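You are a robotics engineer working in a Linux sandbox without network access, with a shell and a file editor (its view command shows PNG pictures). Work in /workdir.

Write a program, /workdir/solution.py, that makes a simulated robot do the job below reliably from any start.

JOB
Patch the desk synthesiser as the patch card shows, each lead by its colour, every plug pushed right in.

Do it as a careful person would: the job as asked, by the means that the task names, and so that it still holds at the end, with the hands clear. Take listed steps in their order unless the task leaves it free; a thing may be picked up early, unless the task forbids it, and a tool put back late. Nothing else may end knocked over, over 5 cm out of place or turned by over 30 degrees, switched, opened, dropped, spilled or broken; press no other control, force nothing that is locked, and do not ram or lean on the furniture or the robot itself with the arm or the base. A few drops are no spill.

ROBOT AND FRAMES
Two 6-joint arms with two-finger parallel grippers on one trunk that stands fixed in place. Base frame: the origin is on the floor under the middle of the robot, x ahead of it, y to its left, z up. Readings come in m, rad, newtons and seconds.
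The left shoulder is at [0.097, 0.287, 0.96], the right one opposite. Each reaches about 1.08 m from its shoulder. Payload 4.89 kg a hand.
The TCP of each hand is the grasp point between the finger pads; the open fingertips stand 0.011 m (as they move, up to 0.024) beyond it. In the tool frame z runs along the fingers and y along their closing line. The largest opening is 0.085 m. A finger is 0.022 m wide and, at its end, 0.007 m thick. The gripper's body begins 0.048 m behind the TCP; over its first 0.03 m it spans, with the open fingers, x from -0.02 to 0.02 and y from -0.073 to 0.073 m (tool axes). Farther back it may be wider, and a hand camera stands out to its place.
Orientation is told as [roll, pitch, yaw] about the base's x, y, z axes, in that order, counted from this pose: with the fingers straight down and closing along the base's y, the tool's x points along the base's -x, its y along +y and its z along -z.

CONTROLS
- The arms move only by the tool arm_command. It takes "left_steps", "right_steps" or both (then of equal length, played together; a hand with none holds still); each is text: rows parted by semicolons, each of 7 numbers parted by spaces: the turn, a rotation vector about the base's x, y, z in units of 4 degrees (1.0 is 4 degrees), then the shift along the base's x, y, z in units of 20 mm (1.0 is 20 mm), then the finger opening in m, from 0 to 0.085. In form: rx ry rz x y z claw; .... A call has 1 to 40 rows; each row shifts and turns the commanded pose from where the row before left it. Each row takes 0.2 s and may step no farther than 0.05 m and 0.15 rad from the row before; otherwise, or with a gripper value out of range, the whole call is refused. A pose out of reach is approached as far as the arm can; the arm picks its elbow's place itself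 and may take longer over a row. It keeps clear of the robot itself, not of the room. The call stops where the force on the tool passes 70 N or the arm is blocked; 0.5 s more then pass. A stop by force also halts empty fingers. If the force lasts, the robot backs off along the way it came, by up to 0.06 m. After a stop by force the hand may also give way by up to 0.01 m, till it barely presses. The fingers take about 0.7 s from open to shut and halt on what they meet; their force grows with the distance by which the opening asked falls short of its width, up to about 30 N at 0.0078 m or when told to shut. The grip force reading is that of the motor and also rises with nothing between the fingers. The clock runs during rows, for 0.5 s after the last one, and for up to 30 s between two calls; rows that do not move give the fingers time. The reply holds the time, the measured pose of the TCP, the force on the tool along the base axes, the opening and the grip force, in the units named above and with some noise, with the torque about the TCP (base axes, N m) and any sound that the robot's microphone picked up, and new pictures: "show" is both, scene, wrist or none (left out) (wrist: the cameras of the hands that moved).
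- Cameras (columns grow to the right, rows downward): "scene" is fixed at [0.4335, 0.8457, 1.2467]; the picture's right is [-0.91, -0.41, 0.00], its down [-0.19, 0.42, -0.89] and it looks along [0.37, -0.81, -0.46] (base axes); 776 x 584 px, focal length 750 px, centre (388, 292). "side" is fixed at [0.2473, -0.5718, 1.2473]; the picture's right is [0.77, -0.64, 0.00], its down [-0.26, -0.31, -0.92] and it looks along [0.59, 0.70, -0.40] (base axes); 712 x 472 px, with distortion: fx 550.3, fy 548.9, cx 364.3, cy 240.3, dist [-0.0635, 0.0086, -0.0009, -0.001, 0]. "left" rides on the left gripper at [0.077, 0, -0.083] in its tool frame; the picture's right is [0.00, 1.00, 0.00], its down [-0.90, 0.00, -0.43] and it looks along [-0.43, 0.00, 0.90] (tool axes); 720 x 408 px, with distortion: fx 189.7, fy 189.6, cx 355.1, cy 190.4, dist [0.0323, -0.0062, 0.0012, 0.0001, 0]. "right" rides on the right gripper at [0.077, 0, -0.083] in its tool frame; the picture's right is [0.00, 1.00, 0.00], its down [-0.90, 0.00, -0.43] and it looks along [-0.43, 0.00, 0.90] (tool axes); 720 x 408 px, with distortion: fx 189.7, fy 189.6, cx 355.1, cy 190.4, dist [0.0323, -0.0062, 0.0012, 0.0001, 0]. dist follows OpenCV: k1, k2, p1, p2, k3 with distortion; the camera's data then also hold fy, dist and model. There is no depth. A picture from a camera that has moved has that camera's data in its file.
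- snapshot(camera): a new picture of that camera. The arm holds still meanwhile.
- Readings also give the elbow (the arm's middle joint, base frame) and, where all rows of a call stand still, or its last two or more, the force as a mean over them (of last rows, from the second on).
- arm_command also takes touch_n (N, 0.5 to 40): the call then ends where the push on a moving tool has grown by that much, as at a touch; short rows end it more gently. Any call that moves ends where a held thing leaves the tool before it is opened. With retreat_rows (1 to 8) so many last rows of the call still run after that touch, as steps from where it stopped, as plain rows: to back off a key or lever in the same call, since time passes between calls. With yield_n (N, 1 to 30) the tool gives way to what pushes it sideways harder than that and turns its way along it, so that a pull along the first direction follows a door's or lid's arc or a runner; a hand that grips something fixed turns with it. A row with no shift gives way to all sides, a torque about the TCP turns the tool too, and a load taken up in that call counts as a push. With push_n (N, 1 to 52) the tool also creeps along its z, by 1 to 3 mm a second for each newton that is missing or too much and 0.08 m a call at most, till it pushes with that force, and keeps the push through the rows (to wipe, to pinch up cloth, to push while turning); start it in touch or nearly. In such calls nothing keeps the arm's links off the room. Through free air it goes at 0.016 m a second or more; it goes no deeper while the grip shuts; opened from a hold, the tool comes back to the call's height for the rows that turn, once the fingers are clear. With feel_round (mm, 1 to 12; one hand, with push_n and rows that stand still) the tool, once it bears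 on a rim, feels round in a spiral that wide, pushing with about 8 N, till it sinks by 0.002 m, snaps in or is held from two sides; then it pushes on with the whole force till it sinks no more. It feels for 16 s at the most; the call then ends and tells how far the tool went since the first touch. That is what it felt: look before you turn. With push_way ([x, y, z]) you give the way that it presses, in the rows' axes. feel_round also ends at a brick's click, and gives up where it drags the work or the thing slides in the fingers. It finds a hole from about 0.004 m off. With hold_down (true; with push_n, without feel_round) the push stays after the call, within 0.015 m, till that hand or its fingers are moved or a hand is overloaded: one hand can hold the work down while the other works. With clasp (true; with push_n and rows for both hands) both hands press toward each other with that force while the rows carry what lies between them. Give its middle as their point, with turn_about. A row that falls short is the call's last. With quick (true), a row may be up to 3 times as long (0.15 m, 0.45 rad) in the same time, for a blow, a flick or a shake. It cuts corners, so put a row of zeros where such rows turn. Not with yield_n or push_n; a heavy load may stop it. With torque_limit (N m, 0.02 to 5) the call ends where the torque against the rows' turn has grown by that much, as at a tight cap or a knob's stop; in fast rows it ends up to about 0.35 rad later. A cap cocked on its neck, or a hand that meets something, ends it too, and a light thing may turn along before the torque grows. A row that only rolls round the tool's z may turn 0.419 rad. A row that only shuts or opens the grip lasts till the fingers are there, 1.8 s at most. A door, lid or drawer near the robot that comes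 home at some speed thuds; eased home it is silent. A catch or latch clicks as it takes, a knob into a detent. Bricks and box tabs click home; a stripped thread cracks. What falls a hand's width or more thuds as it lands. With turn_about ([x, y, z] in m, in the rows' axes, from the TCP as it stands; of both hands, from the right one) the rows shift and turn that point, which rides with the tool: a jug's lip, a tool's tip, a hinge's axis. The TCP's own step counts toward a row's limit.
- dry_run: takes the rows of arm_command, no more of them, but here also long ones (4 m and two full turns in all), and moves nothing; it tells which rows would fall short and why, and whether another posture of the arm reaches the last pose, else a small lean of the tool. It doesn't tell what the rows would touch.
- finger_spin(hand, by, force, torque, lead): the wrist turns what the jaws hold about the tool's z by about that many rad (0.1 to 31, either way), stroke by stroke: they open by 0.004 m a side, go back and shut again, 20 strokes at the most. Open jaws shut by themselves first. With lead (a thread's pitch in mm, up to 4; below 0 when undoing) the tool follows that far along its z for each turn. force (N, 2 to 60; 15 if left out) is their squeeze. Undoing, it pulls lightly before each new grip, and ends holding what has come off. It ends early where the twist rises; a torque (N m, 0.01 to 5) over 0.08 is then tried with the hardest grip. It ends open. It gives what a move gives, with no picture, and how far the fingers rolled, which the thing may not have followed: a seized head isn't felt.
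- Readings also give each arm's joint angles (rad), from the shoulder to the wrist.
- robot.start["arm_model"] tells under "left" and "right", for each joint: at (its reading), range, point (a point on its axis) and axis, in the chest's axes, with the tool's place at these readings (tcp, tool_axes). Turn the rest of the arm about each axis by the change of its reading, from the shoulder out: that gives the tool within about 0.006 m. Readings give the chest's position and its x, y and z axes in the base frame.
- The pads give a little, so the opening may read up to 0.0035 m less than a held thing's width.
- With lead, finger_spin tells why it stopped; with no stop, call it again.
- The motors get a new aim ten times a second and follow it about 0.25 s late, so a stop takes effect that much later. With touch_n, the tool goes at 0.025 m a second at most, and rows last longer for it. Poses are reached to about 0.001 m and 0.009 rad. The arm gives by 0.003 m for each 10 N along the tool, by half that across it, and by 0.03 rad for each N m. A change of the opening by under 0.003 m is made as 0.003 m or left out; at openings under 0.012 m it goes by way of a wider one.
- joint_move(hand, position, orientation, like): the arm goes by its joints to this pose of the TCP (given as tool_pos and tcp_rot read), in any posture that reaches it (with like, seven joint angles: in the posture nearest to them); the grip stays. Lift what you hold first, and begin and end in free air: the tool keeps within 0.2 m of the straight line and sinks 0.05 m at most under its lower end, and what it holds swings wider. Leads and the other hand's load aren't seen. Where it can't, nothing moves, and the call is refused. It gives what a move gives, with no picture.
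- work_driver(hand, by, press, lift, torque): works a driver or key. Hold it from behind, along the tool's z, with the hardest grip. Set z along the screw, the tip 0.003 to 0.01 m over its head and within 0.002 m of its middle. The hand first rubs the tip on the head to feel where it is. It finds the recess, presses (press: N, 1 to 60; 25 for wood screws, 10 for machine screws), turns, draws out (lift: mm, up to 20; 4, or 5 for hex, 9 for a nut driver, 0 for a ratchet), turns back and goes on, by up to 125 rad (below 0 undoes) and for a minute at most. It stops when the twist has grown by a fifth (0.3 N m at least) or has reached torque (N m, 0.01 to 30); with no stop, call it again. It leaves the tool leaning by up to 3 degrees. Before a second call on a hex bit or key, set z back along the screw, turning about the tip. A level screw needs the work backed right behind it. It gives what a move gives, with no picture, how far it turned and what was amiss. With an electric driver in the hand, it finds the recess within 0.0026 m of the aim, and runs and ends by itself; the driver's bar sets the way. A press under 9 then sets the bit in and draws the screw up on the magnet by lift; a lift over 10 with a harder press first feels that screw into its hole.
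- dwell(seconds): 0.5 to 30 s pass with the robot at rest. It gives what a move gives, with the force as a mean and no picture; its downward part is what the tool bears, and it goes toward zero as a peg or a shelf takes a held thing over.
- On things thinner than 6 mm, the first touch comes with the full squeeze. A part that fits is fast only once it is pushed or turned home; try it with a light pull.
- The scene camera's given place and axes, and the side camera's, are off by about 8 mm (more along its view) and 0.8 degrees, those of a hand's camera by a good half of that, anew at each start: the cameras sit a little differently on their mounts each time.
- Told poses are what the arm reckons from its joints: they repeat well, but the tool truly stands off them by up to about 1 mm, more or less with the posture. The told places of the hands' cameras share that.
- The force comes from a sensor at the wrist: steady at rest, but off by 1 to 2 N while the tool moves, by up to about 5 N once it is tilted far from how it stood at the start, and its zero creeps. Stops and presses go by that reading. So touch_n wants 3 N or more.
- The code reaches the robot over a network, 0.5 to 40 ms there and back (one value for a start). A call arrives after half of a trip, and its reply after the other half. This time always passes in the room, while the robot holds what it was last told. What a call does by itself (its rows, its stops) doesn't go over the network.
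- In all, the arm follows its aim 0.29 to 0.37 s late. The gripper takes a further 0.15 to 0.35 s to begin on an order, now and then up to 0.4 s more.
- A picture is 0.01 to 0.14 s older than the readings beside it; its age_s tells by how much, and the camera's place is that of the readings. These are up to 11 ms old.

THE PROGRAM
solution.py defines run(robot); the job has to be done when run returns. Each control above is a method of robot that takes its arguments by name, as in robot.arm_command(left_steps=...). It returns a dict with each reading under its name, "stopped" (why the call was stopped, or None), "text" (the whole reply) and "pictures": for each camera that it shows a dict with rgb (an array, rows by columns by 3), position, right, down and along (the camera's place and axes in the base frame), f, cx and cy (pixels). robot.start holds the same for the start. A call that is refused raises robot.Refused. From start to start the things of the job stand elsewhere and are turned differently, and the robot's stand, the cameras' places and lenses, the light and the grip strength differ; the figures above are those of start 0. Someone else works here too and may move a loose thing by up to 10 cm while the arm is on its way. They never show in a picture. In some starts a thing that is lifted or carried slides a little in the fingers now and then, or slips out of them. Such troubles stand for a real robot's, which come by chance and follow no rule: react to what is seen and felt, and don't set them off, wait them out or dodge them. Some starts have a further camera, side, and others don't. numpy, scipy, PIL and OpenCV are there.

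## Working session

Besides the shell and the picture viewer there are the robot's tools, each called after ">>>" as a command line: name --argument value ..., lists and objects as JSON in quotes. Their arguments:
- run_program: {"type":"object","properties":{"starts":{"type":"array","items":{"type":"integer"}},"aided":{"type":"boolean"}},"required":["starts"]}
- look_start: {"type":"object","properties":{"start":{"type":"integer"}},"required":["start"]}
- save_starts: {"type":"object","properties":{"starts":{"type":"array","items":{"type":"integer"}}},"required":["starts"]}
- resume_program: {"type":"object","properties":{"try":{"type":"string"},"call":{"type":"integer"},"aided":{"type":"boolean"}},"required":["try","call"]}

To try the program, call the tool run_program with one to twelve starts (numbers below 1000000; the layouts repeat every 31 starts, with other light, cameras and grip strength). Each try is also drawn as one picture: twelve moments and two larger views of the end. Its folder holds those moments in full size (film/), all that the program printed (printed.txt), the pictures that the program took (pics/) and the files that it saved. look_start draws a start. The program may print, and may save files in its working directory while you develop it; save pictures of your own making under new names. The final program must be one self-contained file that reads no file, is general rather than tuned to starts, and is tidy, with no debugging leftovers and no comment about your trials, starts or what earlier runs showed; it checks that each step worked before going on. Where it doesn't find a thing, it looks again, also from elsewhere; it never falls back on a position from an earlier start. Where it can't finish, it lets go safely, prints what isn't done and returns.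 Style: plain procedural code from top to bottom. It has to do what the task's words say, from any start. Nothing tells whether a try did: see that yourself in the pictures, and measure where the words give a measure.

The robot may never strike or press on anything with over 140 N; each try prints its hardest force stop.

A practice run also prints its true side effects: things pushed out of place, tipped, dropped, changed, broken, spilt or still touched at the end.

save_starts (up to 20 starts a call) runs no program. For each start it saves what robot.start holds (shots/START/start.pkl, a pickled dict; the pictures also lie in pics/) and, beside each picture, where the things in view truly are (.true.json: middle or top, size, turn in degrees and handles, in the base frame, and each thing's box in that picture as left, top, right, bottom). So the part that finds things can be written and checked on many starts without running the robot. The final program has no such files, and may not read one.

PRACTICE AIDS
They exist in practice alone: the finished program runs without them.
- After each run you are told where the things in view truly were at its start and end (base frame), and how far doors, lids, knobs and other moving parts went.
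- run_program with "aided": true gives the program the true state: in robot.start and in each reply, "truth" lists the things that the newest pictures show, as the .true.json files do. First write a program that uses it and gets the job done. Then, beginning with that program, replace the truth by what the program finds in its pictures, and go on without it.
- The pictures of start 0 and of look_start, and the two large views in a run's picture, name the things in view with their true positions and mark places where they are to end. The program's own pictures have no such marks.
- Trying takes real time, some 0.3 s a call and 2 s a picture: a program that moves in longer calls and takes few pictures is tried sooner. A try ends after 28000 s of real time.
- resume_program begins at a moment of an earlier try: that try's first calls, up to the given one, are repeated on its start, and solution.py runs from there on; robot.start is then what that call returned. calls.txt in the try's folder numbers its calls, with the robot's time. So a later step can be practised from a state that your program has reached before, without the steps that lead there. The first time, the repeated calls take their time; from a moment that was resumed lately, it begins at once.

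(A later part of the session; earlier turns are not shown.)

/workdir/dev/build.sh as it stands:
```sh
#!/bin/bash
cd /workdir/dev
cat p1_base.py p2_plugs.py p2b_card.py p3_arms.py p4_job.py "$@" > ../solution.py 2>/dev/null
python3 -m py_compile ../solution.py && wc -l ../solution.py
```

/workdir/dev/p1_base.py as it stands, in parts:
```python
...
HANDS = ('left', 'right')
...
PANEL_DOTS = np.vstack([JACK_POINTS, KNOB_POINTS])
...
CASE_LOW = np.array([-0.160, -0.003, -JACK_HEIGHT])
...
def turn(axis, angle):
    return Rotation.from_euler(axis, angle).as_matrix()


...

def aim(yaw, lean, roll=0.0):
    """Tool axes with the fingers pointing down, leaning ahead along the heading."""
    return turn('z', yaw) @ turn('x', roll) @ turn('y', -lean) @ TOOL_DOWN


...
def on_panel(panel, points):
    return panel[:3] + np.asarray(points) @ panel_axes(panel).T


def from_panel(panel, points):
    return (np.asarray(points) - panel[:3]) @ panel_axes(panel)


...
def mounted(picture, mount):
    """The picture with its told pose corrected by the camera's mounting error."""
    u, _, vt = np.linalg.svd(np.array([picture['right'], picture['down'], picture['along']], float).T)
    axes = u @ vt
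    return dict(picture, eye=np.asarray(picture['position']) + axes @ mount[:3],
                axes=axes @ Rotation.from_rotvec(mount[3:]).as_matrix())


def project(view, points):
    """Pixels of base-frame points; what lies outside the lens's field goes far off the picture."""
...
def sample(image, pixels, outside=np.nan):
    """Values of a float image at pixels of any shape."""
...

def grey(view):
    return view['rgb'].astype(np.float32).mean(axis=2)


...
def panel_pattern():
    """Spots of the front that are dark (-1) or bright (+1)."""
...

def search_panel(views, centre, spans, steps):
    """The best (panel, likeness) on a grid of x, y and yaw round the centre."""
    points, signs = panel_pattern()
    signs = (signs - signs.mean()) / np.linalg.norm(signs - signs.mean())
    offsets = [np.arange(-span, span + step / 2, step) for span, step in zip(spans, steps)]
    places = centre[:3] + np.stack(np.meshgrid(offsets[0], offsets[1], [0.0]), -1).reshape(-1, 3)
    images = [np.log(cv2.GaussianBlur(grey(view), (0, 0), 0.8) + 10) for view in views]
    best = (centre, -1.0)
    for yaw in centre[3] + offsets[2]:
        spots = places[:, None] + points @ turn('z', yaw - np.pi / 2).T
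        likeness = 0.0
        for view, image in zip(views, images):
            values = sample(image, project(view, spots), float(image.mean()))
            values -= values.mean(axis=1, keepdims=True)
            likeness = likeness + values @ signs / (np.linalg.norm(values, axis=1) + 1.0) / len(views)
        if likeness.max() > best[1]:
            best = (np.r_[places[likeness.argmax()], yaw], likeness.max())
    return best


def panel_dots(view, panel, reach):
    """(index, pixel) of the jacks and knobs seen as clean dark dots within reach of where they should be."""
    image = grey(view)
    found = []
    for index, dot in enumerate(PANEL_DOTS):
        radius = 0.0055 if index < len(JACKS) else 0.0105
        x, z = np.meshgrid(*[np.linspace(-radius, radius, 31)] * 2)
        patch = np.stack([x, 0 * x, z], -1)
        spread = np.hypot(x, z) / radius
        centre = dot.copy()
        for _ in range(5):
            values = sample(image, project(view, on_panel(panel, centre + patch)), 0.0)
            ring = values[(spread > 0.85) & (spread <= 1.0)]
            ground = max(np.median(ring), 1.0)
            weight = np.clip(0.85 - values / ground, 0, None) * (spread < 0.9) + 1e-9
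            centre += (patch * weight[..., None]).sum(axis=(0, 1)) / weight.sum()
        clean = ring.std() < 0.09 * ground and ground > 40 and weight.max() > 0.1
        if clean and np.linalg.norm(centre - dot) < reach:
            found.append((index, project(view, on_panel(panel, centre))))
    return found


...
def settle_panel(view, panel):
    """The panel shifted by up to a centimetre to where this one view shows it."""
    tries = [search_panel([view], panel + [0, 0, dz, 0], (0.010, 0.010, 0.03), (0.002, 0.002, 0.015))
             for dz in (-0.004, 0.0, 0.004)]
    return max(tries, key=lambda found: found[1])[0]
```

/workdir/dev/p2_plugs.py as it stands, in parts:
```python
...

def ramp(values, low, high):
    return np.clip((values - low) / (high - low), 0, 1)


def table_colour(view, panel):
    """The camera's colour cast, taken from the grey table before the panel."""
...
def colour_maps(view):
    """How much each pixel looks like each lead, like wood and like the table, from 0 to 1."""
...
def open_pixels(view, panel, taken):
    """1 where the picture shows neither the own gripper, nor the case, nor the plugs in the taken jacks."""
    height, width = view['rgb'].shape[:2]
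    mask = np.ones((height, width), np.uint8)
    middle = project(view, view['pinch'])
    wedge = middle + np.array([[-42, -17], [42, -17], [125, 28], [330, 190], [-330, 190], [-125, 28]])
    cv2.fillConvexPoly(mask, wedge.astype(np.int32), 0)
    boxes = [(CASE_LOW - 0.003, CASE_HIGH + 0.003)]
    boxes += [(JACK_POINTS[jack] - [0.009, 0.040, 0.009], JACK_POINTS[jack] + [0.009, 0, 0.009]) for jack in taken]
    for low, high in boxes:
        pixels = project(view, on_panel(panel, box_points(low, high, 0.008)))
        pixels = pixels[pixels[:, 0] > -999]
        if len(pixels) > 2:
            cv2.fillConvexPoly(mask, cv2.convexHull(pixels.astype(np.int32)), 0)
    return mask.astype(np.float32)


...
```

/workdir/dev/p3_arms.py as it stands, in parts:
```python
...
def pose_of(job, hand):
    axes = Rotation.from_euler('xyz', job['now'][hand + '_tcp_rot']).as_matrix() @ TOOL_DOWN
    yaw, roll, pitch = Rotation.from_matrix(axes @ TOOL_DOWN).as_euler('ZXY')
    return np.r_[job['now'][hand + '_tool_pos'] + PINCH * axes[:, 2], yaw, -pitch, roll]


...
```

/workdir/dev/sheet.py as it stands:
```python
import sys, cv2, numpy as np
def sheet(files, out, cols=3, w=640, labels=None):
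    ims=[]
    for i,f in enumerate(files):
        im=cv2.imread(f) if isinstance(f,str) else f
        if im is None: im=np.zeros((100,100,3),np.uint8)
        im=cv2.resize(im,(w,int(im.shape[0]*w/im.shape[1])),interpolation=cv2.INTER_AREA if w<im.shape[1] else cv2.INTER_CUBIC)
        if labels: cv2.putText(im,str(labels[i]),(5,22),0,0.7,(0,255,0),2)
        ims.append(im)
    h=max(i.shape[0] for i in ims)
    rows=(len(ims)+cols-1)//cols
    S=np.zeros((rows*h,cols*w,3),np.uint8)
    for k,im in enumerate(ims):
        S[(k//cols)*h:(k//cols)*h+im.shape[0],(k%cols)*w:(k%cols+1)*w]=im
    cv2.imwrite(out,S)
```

View /workdir/runs/009_start0/film.png

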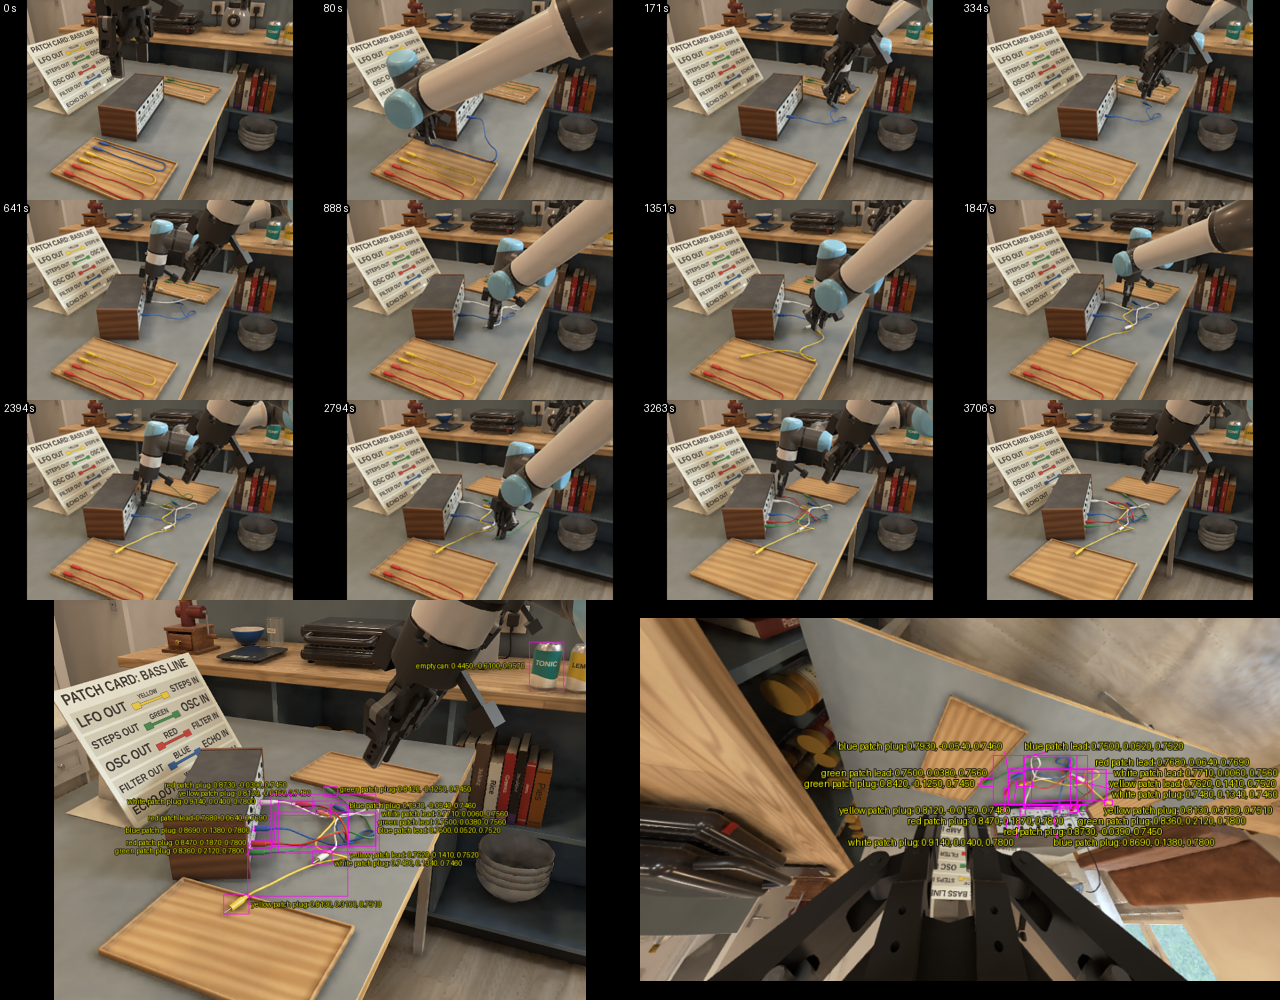

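```bash
cd /workdir; grep -E "> patch_jack|< patch_jack|< plug_in|> lay_down" runs/009_start0/trace.txt | cut -c1-120 | awk '{printf "%s | ", $0} /< patch_jack/{print ""}' | sed 's/  */ /g; s/> lay_down [a-z]* <d>/LD/g; s/call [0-9]* t [0-9.]* //g; s/< plug_in/PI/g' | cut -c1-700; tail -3 runs/009_start0/trace.txt; nproc; free -g | head -2
```

```text
 > patch_jack blue 3 real 32 | PI True | < patch_jack True | 
 > patch_jack blue 10 real 118 | LD 0.0350 real 139 | PI False | LD 0.0750 real 292 | PI False | LD 0.0750 real 439 | PI False | LD 0.0750 real 581 | PI False | LD 0.0750 real 728 | PI False | LD 0.0750 real 865 | PI False | LD 0.0750 real 1005 | PI False | LD 0.0750 real 1145 | PI False | LD 0.0750 real 1282 | PI False | LD 0.0750 real 1445 | < patch_jack False | 
 > patch_jack white 7 real 1476 | PI True | < patch_jack True | 
 > patch_jack white 4 real 1583 | PI False | LD 0.0750 real 1706 | PI False | LD 0.0750 real 1846 | PI False | LD 0.0750 real 1977 | PI False | LD 0.0750 real 2107 | PI False | LD 0.0750 real 2241 | PI False | LD 0.0750 real 2375 | PI False | LD 0.0750 real 2505 | PI False | LD 0.0750 real 2629 | PI False | LD 0.0750 real 2760 | PI False | LD 0.0750 real 2899 | < patch_jack False | 
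 > patch_jack yellow 2 real 2937 | PI False | LD 0.0750 real 3058 | PI False | LD 0.0750 real 3185 | PI False | LD 0.0750 real 3325 | PI False | LD 0.0750 real 3455 | PI False | LD 0.0750 real 3586 | PI False | LD 0.0750 real 3719 | PI False | LD 0.0750 real 3852 | PI False | LD 0.0750 real 3973 | PI False | LD 0.0750 real 4100 | PI False | LD 0.0750 real 4224 | < patch_jack False | 
 > patch_jack yellow 5 real 4255 | PI False | LD 0.0750 real 4342 | PI False | LD 0.0750 real 4472 | PI False | LD 0.0750 real 4604 | PI False | LD 0.0750 real 4730 | PI False | LD 0.0750 real 4866 | PI False | LD 0.0750 real 5017 | PI False | LD 0.0750 real 5158 | PI False | LD 0.0750 real 5293 | PI False | LD 0.0750 real 5427 | PI False | LD 0.0750 real 5567 | < patch_jack False | 
 > patch_jack green 6 real 5604 | PI False | LD 0.0750 real 5714 | PI False | LD 0.0750 real 5878 | PI False | LD 0.0750 real 6036 | PI False | LD 0.0750 real 6183 | PI False | LD 0.0750 real 6319 | PI False | LD 0.0750 real 6456 | PI False | LD 0.0750 real 6596 | PI False | LD 0.0750 real 6727 | PI False | LD 0.0750 real 6857 | PI False | LD 0.0750 real 7000 | < patch_jack False | 
 > patch_jack green 0 real 7033 | PI False | LD 0.0750 real 7129 | PI True | < patch_jack True | 
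 > patch_jack red 1 real 7225 | LD 0.0350 real 7244 | PI True | < patch_jack True | 
 > patch_jack red 9 real 7348 | PI False | LD 0.0750 real 7511 | PI False | LD 0.0750 real 7684 | PI False | LD 0.0750 real 7860 | PI False | LD 0.0750 real 8060 | PI False | LD 0.0750 real 8226 | PI False | LD 0.0750 real 8391 | PI False | LD 0.0750 real 8577 | PI False | LD 0.0750 real 8724 | PI False | LD 0.0750 real 8924 | PI False | LD 0.0750 real 9110 | < patch_jack False | 
      < feel_floor 0.7412
    < lay_down [0.8684 -0.0386 0.7455 0.4475 0.2100 0.0000]
  < patch_jack False
2
               total        used        free      shared  buff/cache   available
Mem:               3           0           3           0           0           3
```

```bash
cd /workdir
python3 - <<'E'
import re
L=open('runs/009_start0/trace.txt').read().split('\n')
cur=None;n=0
for l in L:
    m=re.search(r'> patch_jack (\w+ \d+)',l)
    if m: name=m.group(1); n=0
    if '> plug_in' in l: cur=[]; n+=1
    elif '< plug_in' in l:
        if n<=3: print(name,n,l.split()[-1],' '.join(cur[2:]))
        cur=None
    elif cur is not None:
        m=re.search(r'\. \w \d+ P \[(.*?)\] \[(.*?)\] F \[(.*?)\] w (\S+)(.*)',l)
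        if m:
            p=[float(x) for x in m.group(1).split()]; f=[float(x) for x in m.group(3).split(',')]
            cur.append('%.1f:%.0f%s'%(p[1],(f[0]**2+f[1]**2)**.5,'S' if 'snap' in l else 'x' if 'stopped' in l else ''))
E
grep -c heard runs/009_start0/trace.txt; grep heard runs/009_start0/trace.txt | sed 's/.*heard/heard/' | sort | uniq -c; grep "stopped" runs/009_start0/trace.txt | sed 's/.*hand)://' | cut -c1-40 | sort | uniq -c
```

```text
blue 3 1 True -22.4:6 -16.2:14S -16.2:7
blue 10 1 False -23.5:4x -20.5:17 -17.8:17 -16.8:17 -14.2:17 -12.6:17 -11.4:19 -11.4:7
blue 10 2 False -24.7:2x -19.3:18 -16.6:17 -14.9:17 -11.2:13 -9.5:14 -7.2:14 -7.2:6
blue 10 3 False -24.3:3x -18.2:13 -16.4:13 -14.9:16 -11.8:15 -10.3:15 -7.9:15 -7.8:6
white 7 1 True -22.3:4 -16.1:14 -14.9:18 -14.5:19 -12.8:20 -9.6:17 -7.5:18S -7.5:5
white 4 1 False -23.6:1x -19.6:20 -17.8:21 -15.2:19 -13.6:19 -12.0:20 -9.6:18 -9.5:0
white 4 2 False -20.8:1 -13.1:1 -11.5:1 -10.4:4 -9.0:8 -6.9:6 -5.7:9 -5.8:3
white 4 3 False -20.8:1 -13.3:1 -11.3:1 -10.2:5 -9.7:6 -7.5:5 -6.2:7 -6.2:3
yellow 2 1 False -21.3:1 -13.8:1 -12.0:5 -10.8:7 -8.7:5 -7.5:8 -6.5:13 -6.6:3
yellow 2 2 False -20.4:1 -13.3:1 -13.2:5 -11.2:6 -10.5:8 -7.6:6 -7.1:10 -7.2:2
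yellow 2 3 False -24.8:2x -20.2:18 -17.5:17 -15.6:17 -13.4:18 -12.2:19 -11.1:20 -11.0:2
yellow 5 1 False -20.5:1 -16.6:9 -16.5:15 -16.5:19 -15.6:23 -10.0:14 -8.3:14 -8.3:2
yellow 5 2 False -20.5:0 -14.0:2 -11.9:4 -11.2:8 -10.6:12 -7.9:8 -7.8:13 -7.7:2
yellow 5 3 False -21.9:1 -14.4:6 -14.4:13 -14.3:17 -14.3:25 -8.6:14 -8.6:19 -8.6:3
green 6 1 False -20.9:1 -13.3:1 -12.0:2 -11.7:5 -9.0:6 -8.6:9 -6.3:7 -6.3:4
green 6 2 False -21.2:1 -12.9:1 -11.8:3 -9.4:3 -8.6:6 -7.2:6 -5.6:7 -5.6:3
green 6 3 False -21.2:1 -12.5:1 -11.7:5 -11.7:9 -11.8:15 -11.5:20 -10.2:20 -9.9:1
green 0 1 False -20.8:1 -13.2:1 -11.4:1 -9.3:2 -7.3:1 -5.5:1 -3.9:2 -3.9:1
green 0 2 True -22.6:5 -16.4:15S -16.4:8
red 1 1 True -23.3:6 -16.4:17S -16.4:10
red 9 1 False -23.7:4x -20.6:18 -18.6:17 -16.0:16 -14.0:17 -12.7:17 -10.9:18 -10.9:8
red 9 2 False -23.9:5x -19.9:17 -17.2:16 -15.7:16 -13.3:16 -10.8:17 -9.5:18 -9.6:5
red 9 3 False -21.4:1 -17.7:14 -15.6:15 -13.3:15 -11.4:14 -8.8:15 -6.8:15 -6.7:3
4
      4 heard: snap']
      1  it sank and bears again, or is held fro
     69  the force on the tool changed by as mu 
     77  the force on the tool changed by as muc
```

```bash
cd /workdir/dev; cat > lv.py <<'E'
"""helpers to read logged runs"""
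import pickle,re,glob,sys
exec(''.join(open('/workdir/dev/'+f).read() for f in ('p1_base.py','p2_plugs.py','p2b_card.py','p3_arms.py','p4_job.py')))
from sheet import sheet
np.set_printoptions(precision=4,suppress=True,linewidth=200)
def load(run,i): return pickle.load(open(f'/workdir/runs/{run}/v{i:03d}.pkl','rb'))
def view_of(e):
    job=dict(e['job'],now=e['now']); h=e['hand']
    v=mounted(e['pic'],job['mounts'][h]); v.update(pinch=pose_of(job,h)[:3],cast=job['casts'][h])
    v['open']=open_pixels(v,job['panel'],job['taken']); v['maps']=colour_maps(v); return job,v
def up(e,crop=None):
    im=e['pic']['rgb'][::-1,::-1,::-1]
    return (im[crop[0]:crop[1],crop[2]:crop[3]] if crop else im).copy()
def index(run):
    out=[];name=None;n=0;stack=''
    for l in open(f'/workdir/runs/{run}/trace.txt'):
        m=re.search(r'> patch_jack (\w+) (\d+)',l)
        if m: name=(m.group(1),int(m.group(2))); n=0
        if '> pick' in l: n+=1
        m=re.search(r'# view (\d+)',l)
        if m: out.append((int(m.group(1)),name,n))
    return out
def true_plugs(e,colour): return [t for t in e['truth'] or [] if t['name']==colour+' patch plug']
E
cat > t3.py <<'E'
from lv import *
run='009_start0'
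ims=[];lab=[]
for i,name,n in index(run):
    if (name,n) in [(('white',4),2),(('yellow',2),1),(('green',6),1),(('yellow',2),2)]:
        e=load(run,i)
        if e['tag'].endswith('plug_in') or e['tag']=='patch_jack':
            job=dict(e['job'],now=e['now']); p=pose_of(job,e['hand'])
            T=sorted(true_plugs(e,name[0]),key=lambda t:np.linalg.norm(np.array(t['centre'])-p[:3]))
            print(i,name,n,e['tag'],from_panel(job['panel'],p[:3]),np.degrees(p[3:]).round(1),[(((np.array(t['centre'])-p[:3])@turn('z',p[3])*1000).round(1),t['yaw']+90,t['tilt']) for t in T[:1]], job['panel'])
            ims.append(up(e,(100,330,210,520))); lab.append(f'{i} {name}')
sheet(ims,'../view/a.png',cols=3,w=560,labels=lab)
E
python3 t3.py
```

```text
74 ('white', 4) 2 patch_jack/plug_in [-0.0266 -0.0902  0.0349] [20.4 12.2  0.1] [(array([ 3.9,  0.7, -0.9]), 201.0, 89)] [0.8453 0.0765 0.78   0.3562]
75 ('white', 4) 2 patch_jack/plug_in [-0.0274 -0.0365  0.001 ] [20.4 12.6 -0.3] [(array([ 3.8,  0.3, -1. ]), 201.0, 90)] [0.8453 0.0765 0.78   0.3562]
76 ('white', 4) 2 patch_jack [-0.0267 -0.0904  0.0451] [20.4 11.8  0.1] [(array([ 3.8, -0.4, -1. ]), 200.0, 89)] [0.8453 0.0765 0.78   0.3562]
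119 ('yellow', 2) 1 patch_jack/plug_in [-0.0812 -0.0896  0.0359] [20.4 12.1 -0.1] [(array([ 5.2, -0.1, -0.9]), 21.0, 90)] [0.8453 0.0765 0.78   0.3562]
120 ('yellow', 2) 1 patch_jack/plug_in [-0.0806 -0.036   0.0009] [20.4 12.1 -0.1] [(array([ 5.7, -0.5, -0.9]), 21.0, 90)] [0.8453 0.0765 0.78   0.3562]
121 ('yellow', 2) 1 patch_jack [-0.0804 -0.0898  0.0449] [20.4 12.1  0.5] [(array([ 6. , -0.6, -0.9]), 21.0, 90)] [0.8453 0.0765 0.78   0.3562]
124 ('yellow', 2) 2 patch_jack/plug_in [-0.0813 -0.0903  0.036 ] [20.1 12.2  0. ] [(array([ 5. ,  0.1, -1. ]), 20.0, 90)] [0.8453 0.0765 0.78   0.3562]
125 ('yellow', 2) 2 patch_jack/plug_in [-0.0804 -0.0362  0.0011] [20.5 12.1  0. ] [(array([ 5. ,  0. , -1.1]), 21.0, 90)] [0.8453 0.0765 0.78   0.3562]
126 ('yellow', 2) 2 patch_jack [-0.0809 -0.0895  0.0446] [20.6 12.1  0.4] [(array([ 5.1,  0.1, -0.6]), 21.0, 90)] [0.8453 0.0765 0.78   0.3562]
219 ('green', 6) 1 patch_jack/plug_in [ 0.0267 -0.0897  0.0349] [20.2 12.2 -0.2] [(array([ 4.6,  0.7, -0.9]), 20.0, 90)] [0.859  0.0826 0.78   0.3506]
220 ('green', 6) 1 patch_jack/plug_in [ 0.0273 -0.0361  0.0007] [20.2 12.2 -0.2] [(array([ 5.2,  0.7, -0.7]), 20.0, 90)] [0.859  0.0826 0.78   0.3506]
221 ('green', 6) 1 patch_jack [ 0.0265 -0.0898  0.0451] [19.8 11.9  0.4] [(array([ 4.7,  0.5, -1.1]), 20.0, 90)] [0.859  0.0826 0.78   0.3506]
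```

View /workdir/view/a.png

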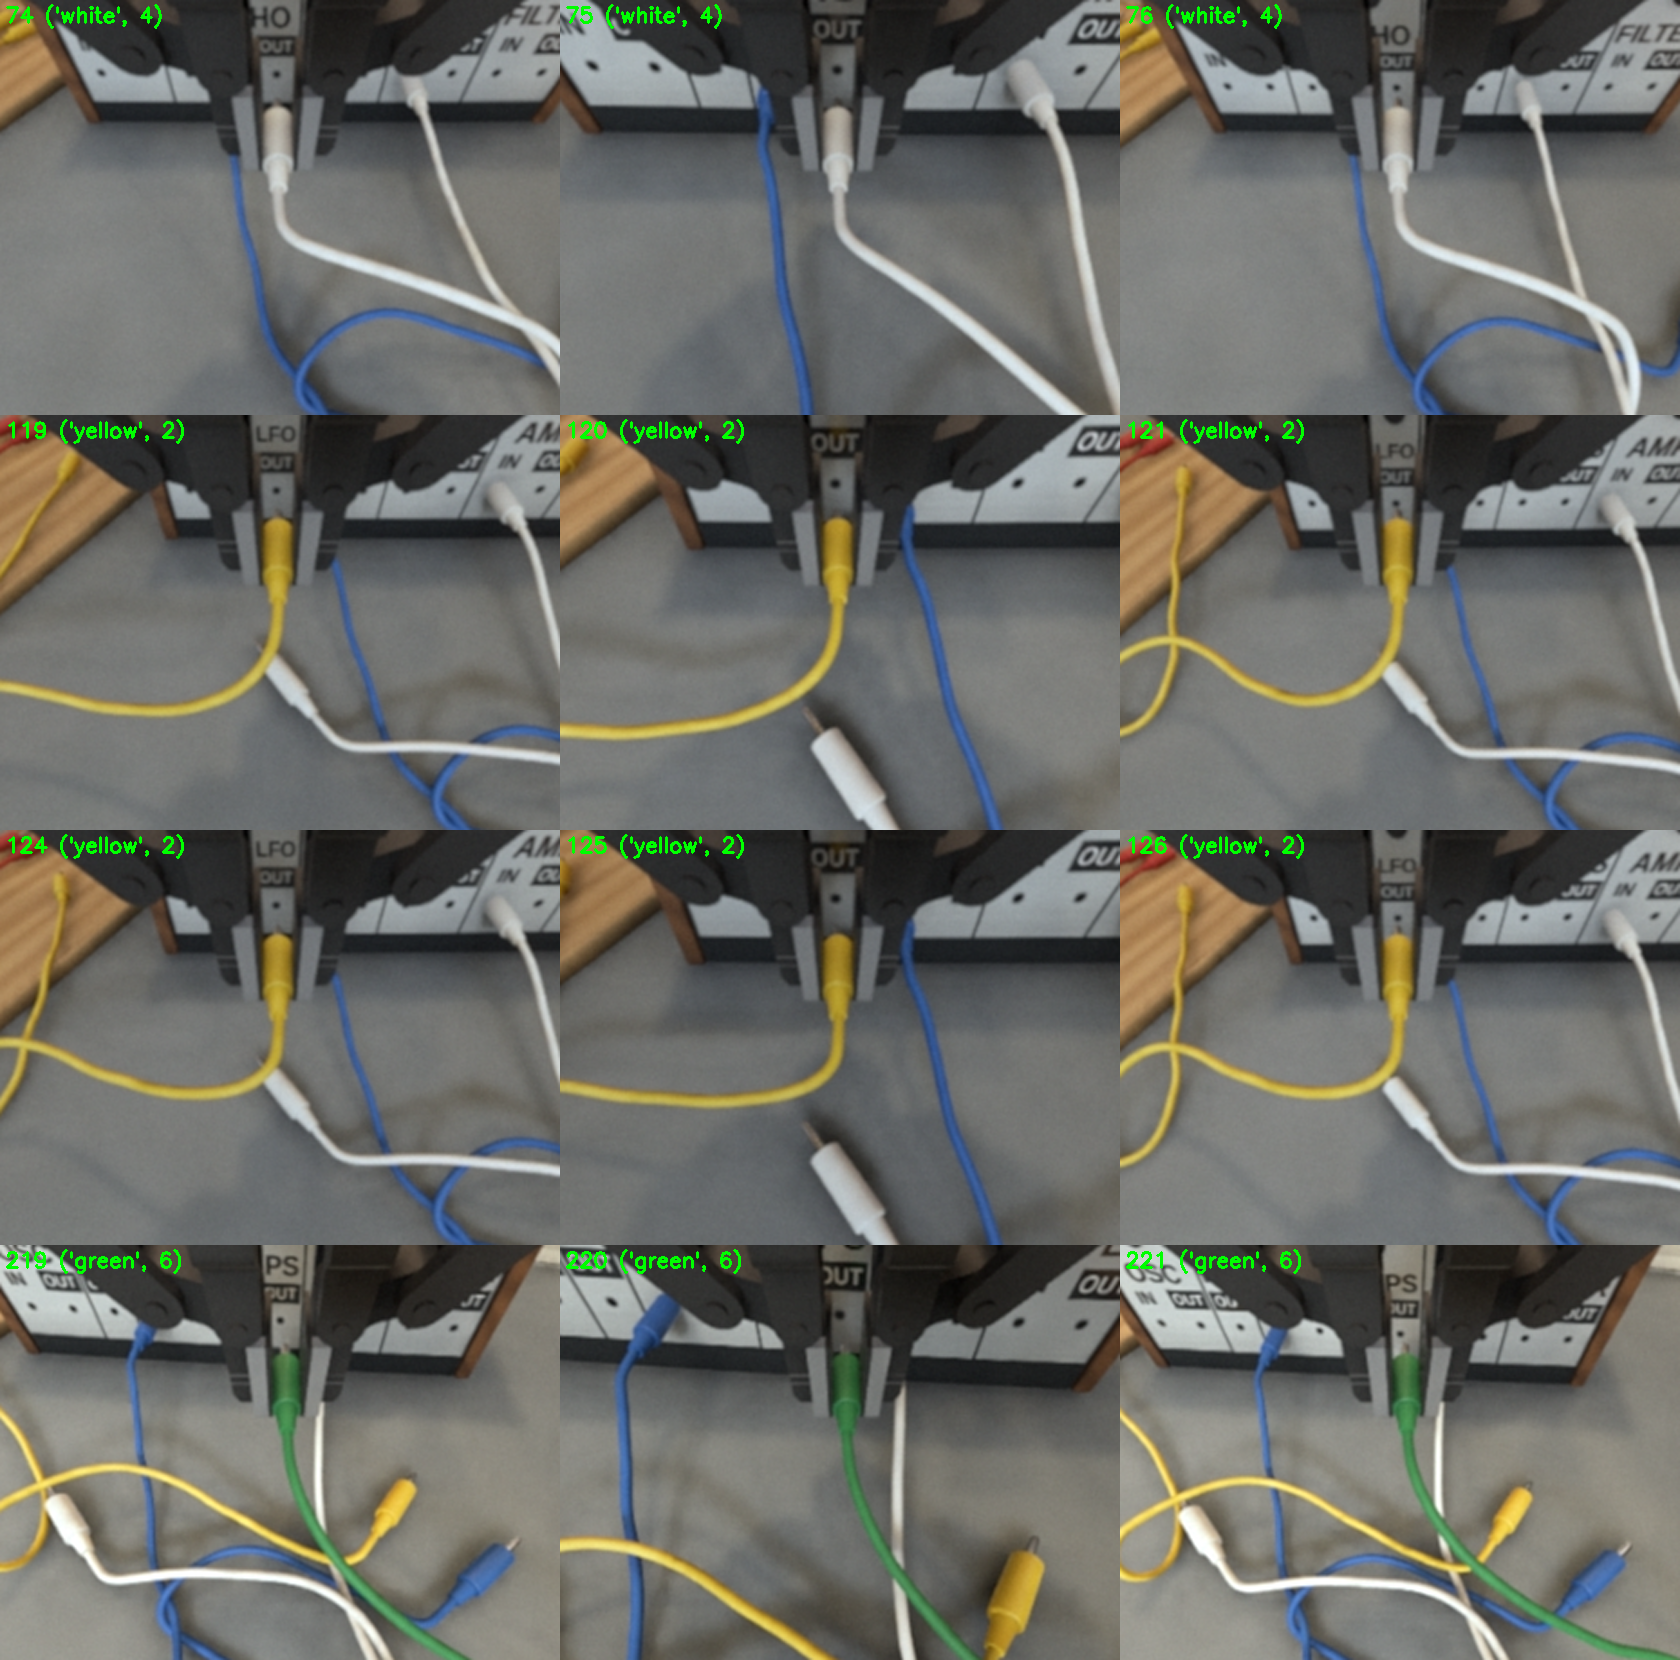

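```bash
cd /workdir/dev; python3 - <<'E'
s=open('p1_base.py').read()
a=s.index('def search_panel'); b=s.index('def panel_dots')
s=s[:a]+'''def shades(view):
    """The picture's log brightness, with NaN where the own gripper is in the way."""
    image = np.log(cv2.GaussianBlur(grey(view), (0, 0), 0.8) + 10)
    return np.where(view.get('free', 1) > 0, image, np.nan).astype(np.float32)


def learn_front(views, panel):
    """The front as these views show it: spots and their shades."""
    across, up = np.meshgrid(np.arange(-0.1575, 0.16, 0.0025), np.arange(-0.037, 0.076, 0.0025))
    points = np.stack([across, 0 * across, up], -1)
    layers = np.array([sample(shades(view), project(view, on_panel(panel, points))) for view in views])
    layers = np.ma.masked_invalid(layers)
    front = np.ma.median(layers - np.ma.median(layers, axis=(1, 2), keepdims=True), axis=0).filled(0.0)
    return points[1::3, 1::3].reshape(-1, 3), ndimage.gaussian_filter(front, 0.8)[1::3, 1::3].ravel()


def search_panel(views, pattern, centre, spans, steps):
    """The best (panel, likeness) on a grid of x, y and yaw round the centre."""
    points, wanted = pattern
    offsets = [np.arange(-span, span + step / 2, step) for span, step in zip(spans, steps)]
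    places = centre[:3] + np.stack(np.meshgrid(offsets[0], offsets[1], [0.0]), -1).reshape(-1, 3)
    images = [shades(view) for view in views]
    best = (centre, -1.0)
    for yaw in centre[3] + offsets[2]:
        spots = places[:, None] + points @ turn('z', yaw - np.pi / 2).T
        likeness = 0.0
        for view, image in zip(views, images):
            values = sample(image, project(view, spots))
            seen = np.isfinite(values)
            count = seen.sum(axis=1, keepdims=True) + 1e-6
            pair = [(both - both.sum(axis=1, keepdims=True) / count) * seen
                    for both in (np.nan_to_num(values), wanted * seen)]
            match = (pair[0] * pair[1]).sum(axis=1) / np.prod(np.linalg.norm(pair, axis=2) + 0.5, axis=0)
            likeness = likeness + match * ramp(seen.mean(axis=1), 0.0, 0.2) / len(views)
        if likeness.max() > best[1]:
            best = (np.r_[places[likeness.argmax()], yaw], likeness.max())
    return best


'''+s[b:]
s=s.replace("search_panel([view], panel + [0, 0, dz, 0], (0.010, 0.010, 0.03), (0.002, 0.002, 0.015))","search_panel([view], panel_pattern(), panel + [0, 0, dz, 0], (0.010, 0.010, 0.03), (0.002, 0.002, 0.015))")
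s=s.replace('''def aim(''','''def ramp(values, low, high):
    return np.clip((values - low) / (high - low), 0, 1)


def aim(''')
s=s.replace('''def grey(view):''','''def free_pixels(view, pinch):
    """1 where the own gripper, nearly shut, is not in the picture."""
    mask = np.ones(view['rgb'].shape[:2], np.uint8)
    wedge = project(view, pinch) + np.array([[-42, -17], [42, -17], [125, 28], [330, 190], [-330, 190], [-125, 28]])
    return cv2.fillConvexPoly(mask, wedge.astype(np.int32), 0)


def grey(view):''')
s+='''

def track_panel(view, front, panel):
    """The panel's pose in one view of its front, or None. It may have been moved from the given one."""
    def misfit(change, rough, dots):
        points = on_panel(rough + np.insert(change, 2, 0), PANEL_DOTS[[index for index, _ in dots]])
        return np.r_[(project(view, points) - [pixel for _, pixel in dots]).ravel(), change * [100, 100, 20]]

    for spans, steps in [((0.009, 0.009, 0.06), (0.003, 0.003, 0.02)), ((0.12, 0.12, 0.45), (0.005, 0.005, 0.05))]:
        rough, _ = search_panel([view], front, panel, spans, steps)
        for step in (0.002, 0.0007):
            rough, likeness = search_panel([view], front, rough, (3 * step, 3 * step, 24 * step), (step, step, 8 * step))
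        dots = panel_dots(view, rough, 0.003)
        if likeness > 0.6 and len(dots) >= 2:
            fit = least_squares(misfit, np.zeros(3), args=(rough, dots), x_scale=1e-3, loss='soft_l1', f_scale=0.3)
            if np.median(np.abs(fit.fun)) < 0.5:
                return rough + np.insert(fit.x, 2, 0)
    return None
'''
open('p1_base.py','w').write(s)
s=open('p2_plugs.py').read()
s=s.replace('''def ramp(values, low, high):
    return np.clip((values - low) / (high - low), 0, 1)


''','')
a=s.index("    height, width = view['rgb']"); b=s.index("    boxes = [(CASE_LOW")
s=s[:a]+"    mask = view['free'].copy()\n"+s[b:]
open('p2_plugs.py','w').write(s)
s=open('lv.py').read()
s=s.replace("v.update(pinch=pose_of(job,h)[:3],cast=job['casts'][h])","v.update(free=free_pixels(v,pose_of(job,h)[:3]),cast=job['casts'][h])")
open('lv.py','w').write(s)
E
cat > t4.py <<'E'
from lv import *
import time
run='009_start0'
J=load(run,10)['job']; views=[]
for i in range(2,10):
    e=load(run,i); e['job']=J; views.append(view_of(e)[1])
front=learn_front(views,J['panel']); print(len(front[0]))
ims=[cv2.cvtColor(np.clip(front[1].reshape(15,-1)[::-1]*100+200,0,255).astype(np.uint8),cv2.COLOR_GRAY2BGR)]+[up(load(run,i)) for i in range(0,10)]
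sheet(ims,'../view/a.png',cols=4,w=450)
panel=J['panel']; fails=0; out=[]
for i,name,n in index(run):
    e=load(run,i)
    if not(e['tag'].endswith('plug_in') or e['tag']=='patch_jack') or i>200 and i<290: continue
    job,v=view_of(e); t=time.time()
    p=track_panel(v,front,panel); t=time.time()-t
    T=[x for x in true_plugs(e,'blue') if x['centre'][2]>0.775]
    if p is None: print(i,name,'FAIL',t); continue
    panel=p
    lk=search_panel([v],front,p,(0,0,0),(1,1,1))[1]
    lks=[search_panel([v],front,np.r_[on_panel(p,[k*0.027,0,0]),p[3]],(0.004,0.004,0.02),(0.002,0.002,0.02))[1] for k in (-2,-1,1,2)]
    err=(from_panel(p,np.array(T[0]['centre']))-[-0.054,-0.011,0])*1000 if T else np.zeros(3)*np.nan
    out.append((i,lk,max(lks),len(panel_dots(v,p,0.003)),t,*err))
out=np.array(out); print(len(out)); print(np.nanpercentile(out,[0,5,50,95,100],axis=0).round(2)); print(out[out[:,1]-out[:,2]<0.1].round(2))
E
python3 t4.py
```

```text
630
69 ('white', 4) FAIL 2.438537120819092
71 ('white', 4) FAIL 2.366616725921631
74 ('white', 4) FAIL 2.199018716812134
76 ('white', 4) FAIL 2.4980223178863525
79 ('white', 4) FAIL 2.3727805614471436
81 ('white', 4) FAIL 2.1641488075256348
84 ('white', 4) FAIL 2.5481693744659424
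86 ('white', 4) FAIL 2.5841948986053467
89 ('white', 4) FAIL 2.4097492694854736
91 ('white', 4) FAIL 2.41474986076355
94 ('white', 4) FAIL 2.3578779697418213
96 ('white', 4) FAIL 2.5248286724090576
99 ('white', 4) FAIL 2.315074920654297
101 ('white', 4) FAIL 2.4185218811035156
104 ('white', 4) FAIL 2.2958102226257324
106 ('white', 4) FAIL 2.3159990310668945
109 ('white', 4) FAIL 2.3379058837890625
111 ('white', 4) FAIL 2.3332865238189697
114 ('white', 4) FAIL 2.2826430797576904
116 ('white', 4) FAIL 2.1529574394226074
169 ('yellow', 5) FAIL 2.5681450366973877
171 ('yellow', 5) FAIL 2.2164788246154785
174 ('yellow', 5) FAIL 2.2670230865478516
176 ('yellow', 5) FAIL 2.148667573928833
179 ('yellow', 5) FAIL 2.1043734550476074
181 ('yellow', 5) FAIL 2.186199903488159
184 ('yellow', 5) FAIL 2.106091022491455
186 ('yellow', 5) FAIL 2.1676933765411377
189 ('yellow', 5) FAIL 2.5639305114746094
191 ('yellow', 5) FAIL 2.136016368865967
194 ('yellow', 5) FAIL 2.0632567405700684
196 ('yellow', 5) FAIL 2.2387802600860596
199 ('yellow', 5) FAIL 2.2627010345458984
107
[[ 12.     0.63   0.51   5.     0.07  -1.78 -72.88   0.02]
 [ 21.9    0.74   0.58   6.     0.07  -0.46  -2.61   0.02]
 [135.     0.79   0.69   7.     0.07   0.48  -0.66   0.02]
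 [325.1    0.84   0.77  12.     0.09   1.97   1.02   0.02]
 [333.     0.85   0.78  12.     0.13   3.35   4.13  35.02]]
[[ 20.     0.79   0.78   7.     0.08   0.54   0.64   0.02]
 [ 25.     0.81   0.77  10.     0.07   0.25  -0.74   0.02]
 [ 30.     0.8    0.77  10.     0.08   0.57   0.01   0.02]
 [ 35.     0.8    0.77  10.     0.08   0.98  -0.73   0.02]
 [ 40.     0.81   0.77   9.     0.07   0.79  -0.66   0.02]
 [ 45.     0.81   0.77   8.     0.07   0.72  -0.29   0.02]
 [ 50.     0.8    0.75   9.     0.08   0.56  -0.08   0.02]
 [ 55.     0.8    0.76   9.     0.07   0.92  -0.35   0.02]
 [ 60.     0.79   0.75   8.     0.07   1.1   -0.6    0.02]
 [120.     0.77   0.68   6.     0.08   0.02  -0.79   0.02]
 [125.     0.78   0.68   7.     0.08  -0.34  -0.66   0.02]
 [135.     0.78   0.69   6.     0.08   0.2   -0.79   0.02]
 [140.     0.78   0.69   6.     0.07   0.37   0.41   0.02]
 [145.     0.78   0.69   6.     0.07  -0.27  -0.39   0.02]
 [150.     0.77   0.69   7.     0.07   0.07  -0.85   0.02]
 [291.     0.79   0.69   8.     0.07  -0.06  -0.52   0.02]
 [292.     0.74   0.7    5.     0.07   0.47  -0.83   0.02]
 [293.     0.79   0.7    7.     0.07   0.27  -0.58   0.02]
 [296.     0.78   0.69   8.     0.07   0.03  -0.29   0.02]
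 [297.     0.75   0.7    6.     0.07   0.08  -0.58   0.02]
 [302.     0.75   0.7    5.     0.07   0.24  -1.12   0.02]
 [303.     0.79   0.72   7.     0.07   0.7   -1.1    0.02]
 [306.     0.79   0.7    8.     0.07   0.84  -1.27   0.02]
 [307.     0.75   0.7    7.     0.08   0.76  -1.     0.02]
 [308.     0.79   0.71   8.     0.08   0.24  -0.99   0.02]
 [311.     0.79   0.71   7.     0.09   0.33  -1.38   0.02]
 [312.     0.75   0.72   7.     0.08   0.88  -1.23   0.02]
 [313.     0.8    0.72   7.     0.08   1.34  -1.13   0.02]
 [316.     0.8    0.72   8.     0.07   1.88  -2.27   0.02]
 [317.     0.74   0.71   7.     0.07   3.35  -2.07   0.02]
 [318.     0.79   0.74   7.     0.07   1.81  -2.45   0.02]
 [321.     0.79   0.74   7.     0.07   2.55  -2.79   0.02]
 [322.     0.74   0.71   7.     0.07   3.34  -2.94   0.02]
 [323.     0.79   0.74   8.     0.08   1.77  -2.68   0.02]
 [326.     0.79   0.74   7.     0.08   1.99  -2.95   0.02]
 [327.     0.74   0.71   7.     0.07   2.5   -2.3    0.02]
 [328.     0.79   0.73   7.     0.07   1.25  -1.39   0.02]
 [331.     0.79   0.73   7.     0.07   1.99  -2.05   0.02]
 [332.     0.74   0.71   8.     0.07   1.92  -1.56   0.02]
 [333.     0.79   0.74   7.     0.07   1.24  -2.18   0.02]]
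```

View /workdir/view/a.png

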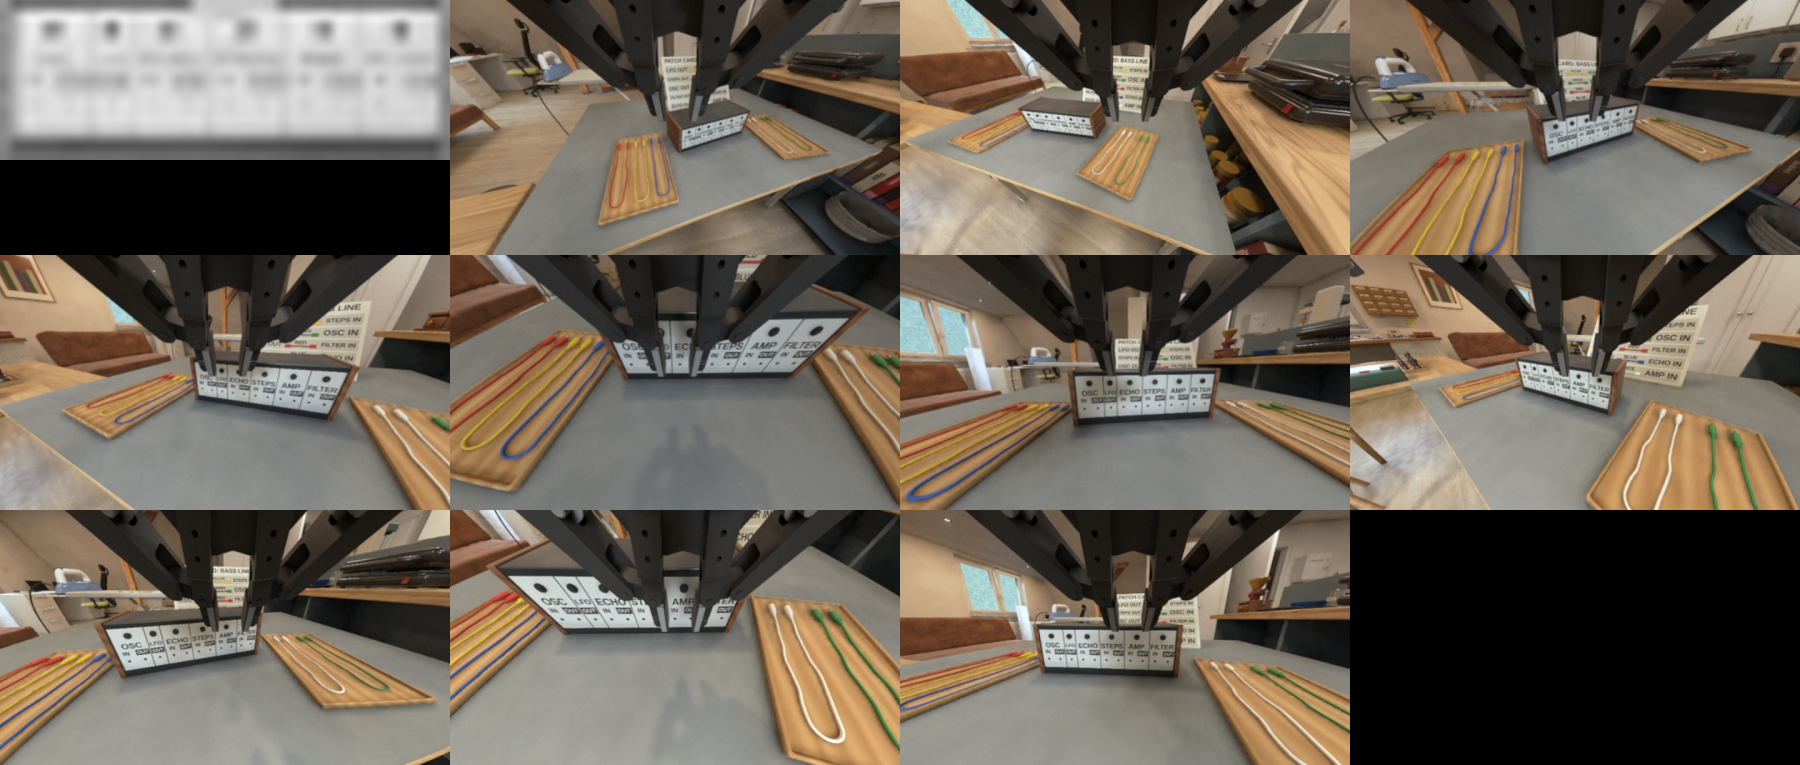

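```bash
cd /workdir/dev; cat > t5.py <<'E'
from lv import *
d=pickle.load(open('../shots/0/start.pkl','rb'))
for h in HANDS:
    m=d['arm_model'][h]
    print(h); print(np.array(m['at'])); print(np.array(m['range']).T); print(np.c_[np.array(m['point'])+[0,0,0.96],np.array(m['axis'])]); print(m['tcp'])
run='009_start0'
ims=[]
for i in (11,13,15,16):
    e=load(run,i); job,v=view_of(e); im=e['pic']['rgb'][:,:,::-1].copy()
    w=np.array([[30,-16],[50,-6],[54,22],[104,30],[150,76],[270,190]]); poly=project(v,pose_of(job,e['hand'])[:3])+np.vstack([w,w[::-1]*[-1,1]])
    cv2.polylines(im,[poly.astype(np.int32)],True,(0,255,0),1); ims.append(im)
sheet(ims,'../view/a.png',cols=2,w=720)
E
python3 t5.py
```

```text
left
[-0.2698  0.2374  0.      1.4186  1.6567  1.5708 -0.2695]
[[-2.9671 -1.6581  0.      0.0349 -1.1519 -2.9671 -3.0543]
 [ 2.9671  1.9548  0.      2.8623  4.7648  2.9671  3.0543]]
[[ 0.06    0.42    0.96    0.      0.     -1.    ]
 [ 0.0968  0.287   0.96   -0.2665  0.9638  0.    ]
 [ 0.0968  0.287   0.96    0.      0.      0.    ]
 [ 0.1582  0.4399  1.3731 -0.2665  0.9638  0.    ]
 [ 0.5346  0.544   1.3397  0.2665 -0.9638  0.    ]
 [ 0.5685  0.4216  1.3397  0.9638  0.2665  0.0007]
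 [ 0.6649  0.4483  1.2398 -0.0006 -0.0002  1.    ]]
[0.665, 0.4483, 0.1377]
right
[0.2827 0.1183 0.     1.4511 1.5704 1.5685 0.2838]
[[-2.9671 -1.6581  0.      0.0349 -1.1519 -2.9671 -3.0543]
 [ 2.9671  1.9548  0.      2.8623  4.7648  2.9671  3.0543]]
[[ 0.06   -0.42    0.96    0.      0.      1.    ]
 [ 0.0215 -0.2875  0.96   -0.279   0.9603  0.    ]
 [ 0.0215 -0.2875  0.96    0.      0.      0.    ]
 [ 0.1063 -0.3993  1.382  -0.279   0.9603  0.    ]
 [ 0.4827 -0.2899  1.3825  0.279  -0.9603  0.    ]
 [ 0.4473 -0.1679  1.3825 -0.9603 -0.279  -0.001 ]
 [ 0.5433 -0.1398  1.2826  0.0003  0.0025 -1.    ]]
[0.5434, -0.1394, 0.1806]
```

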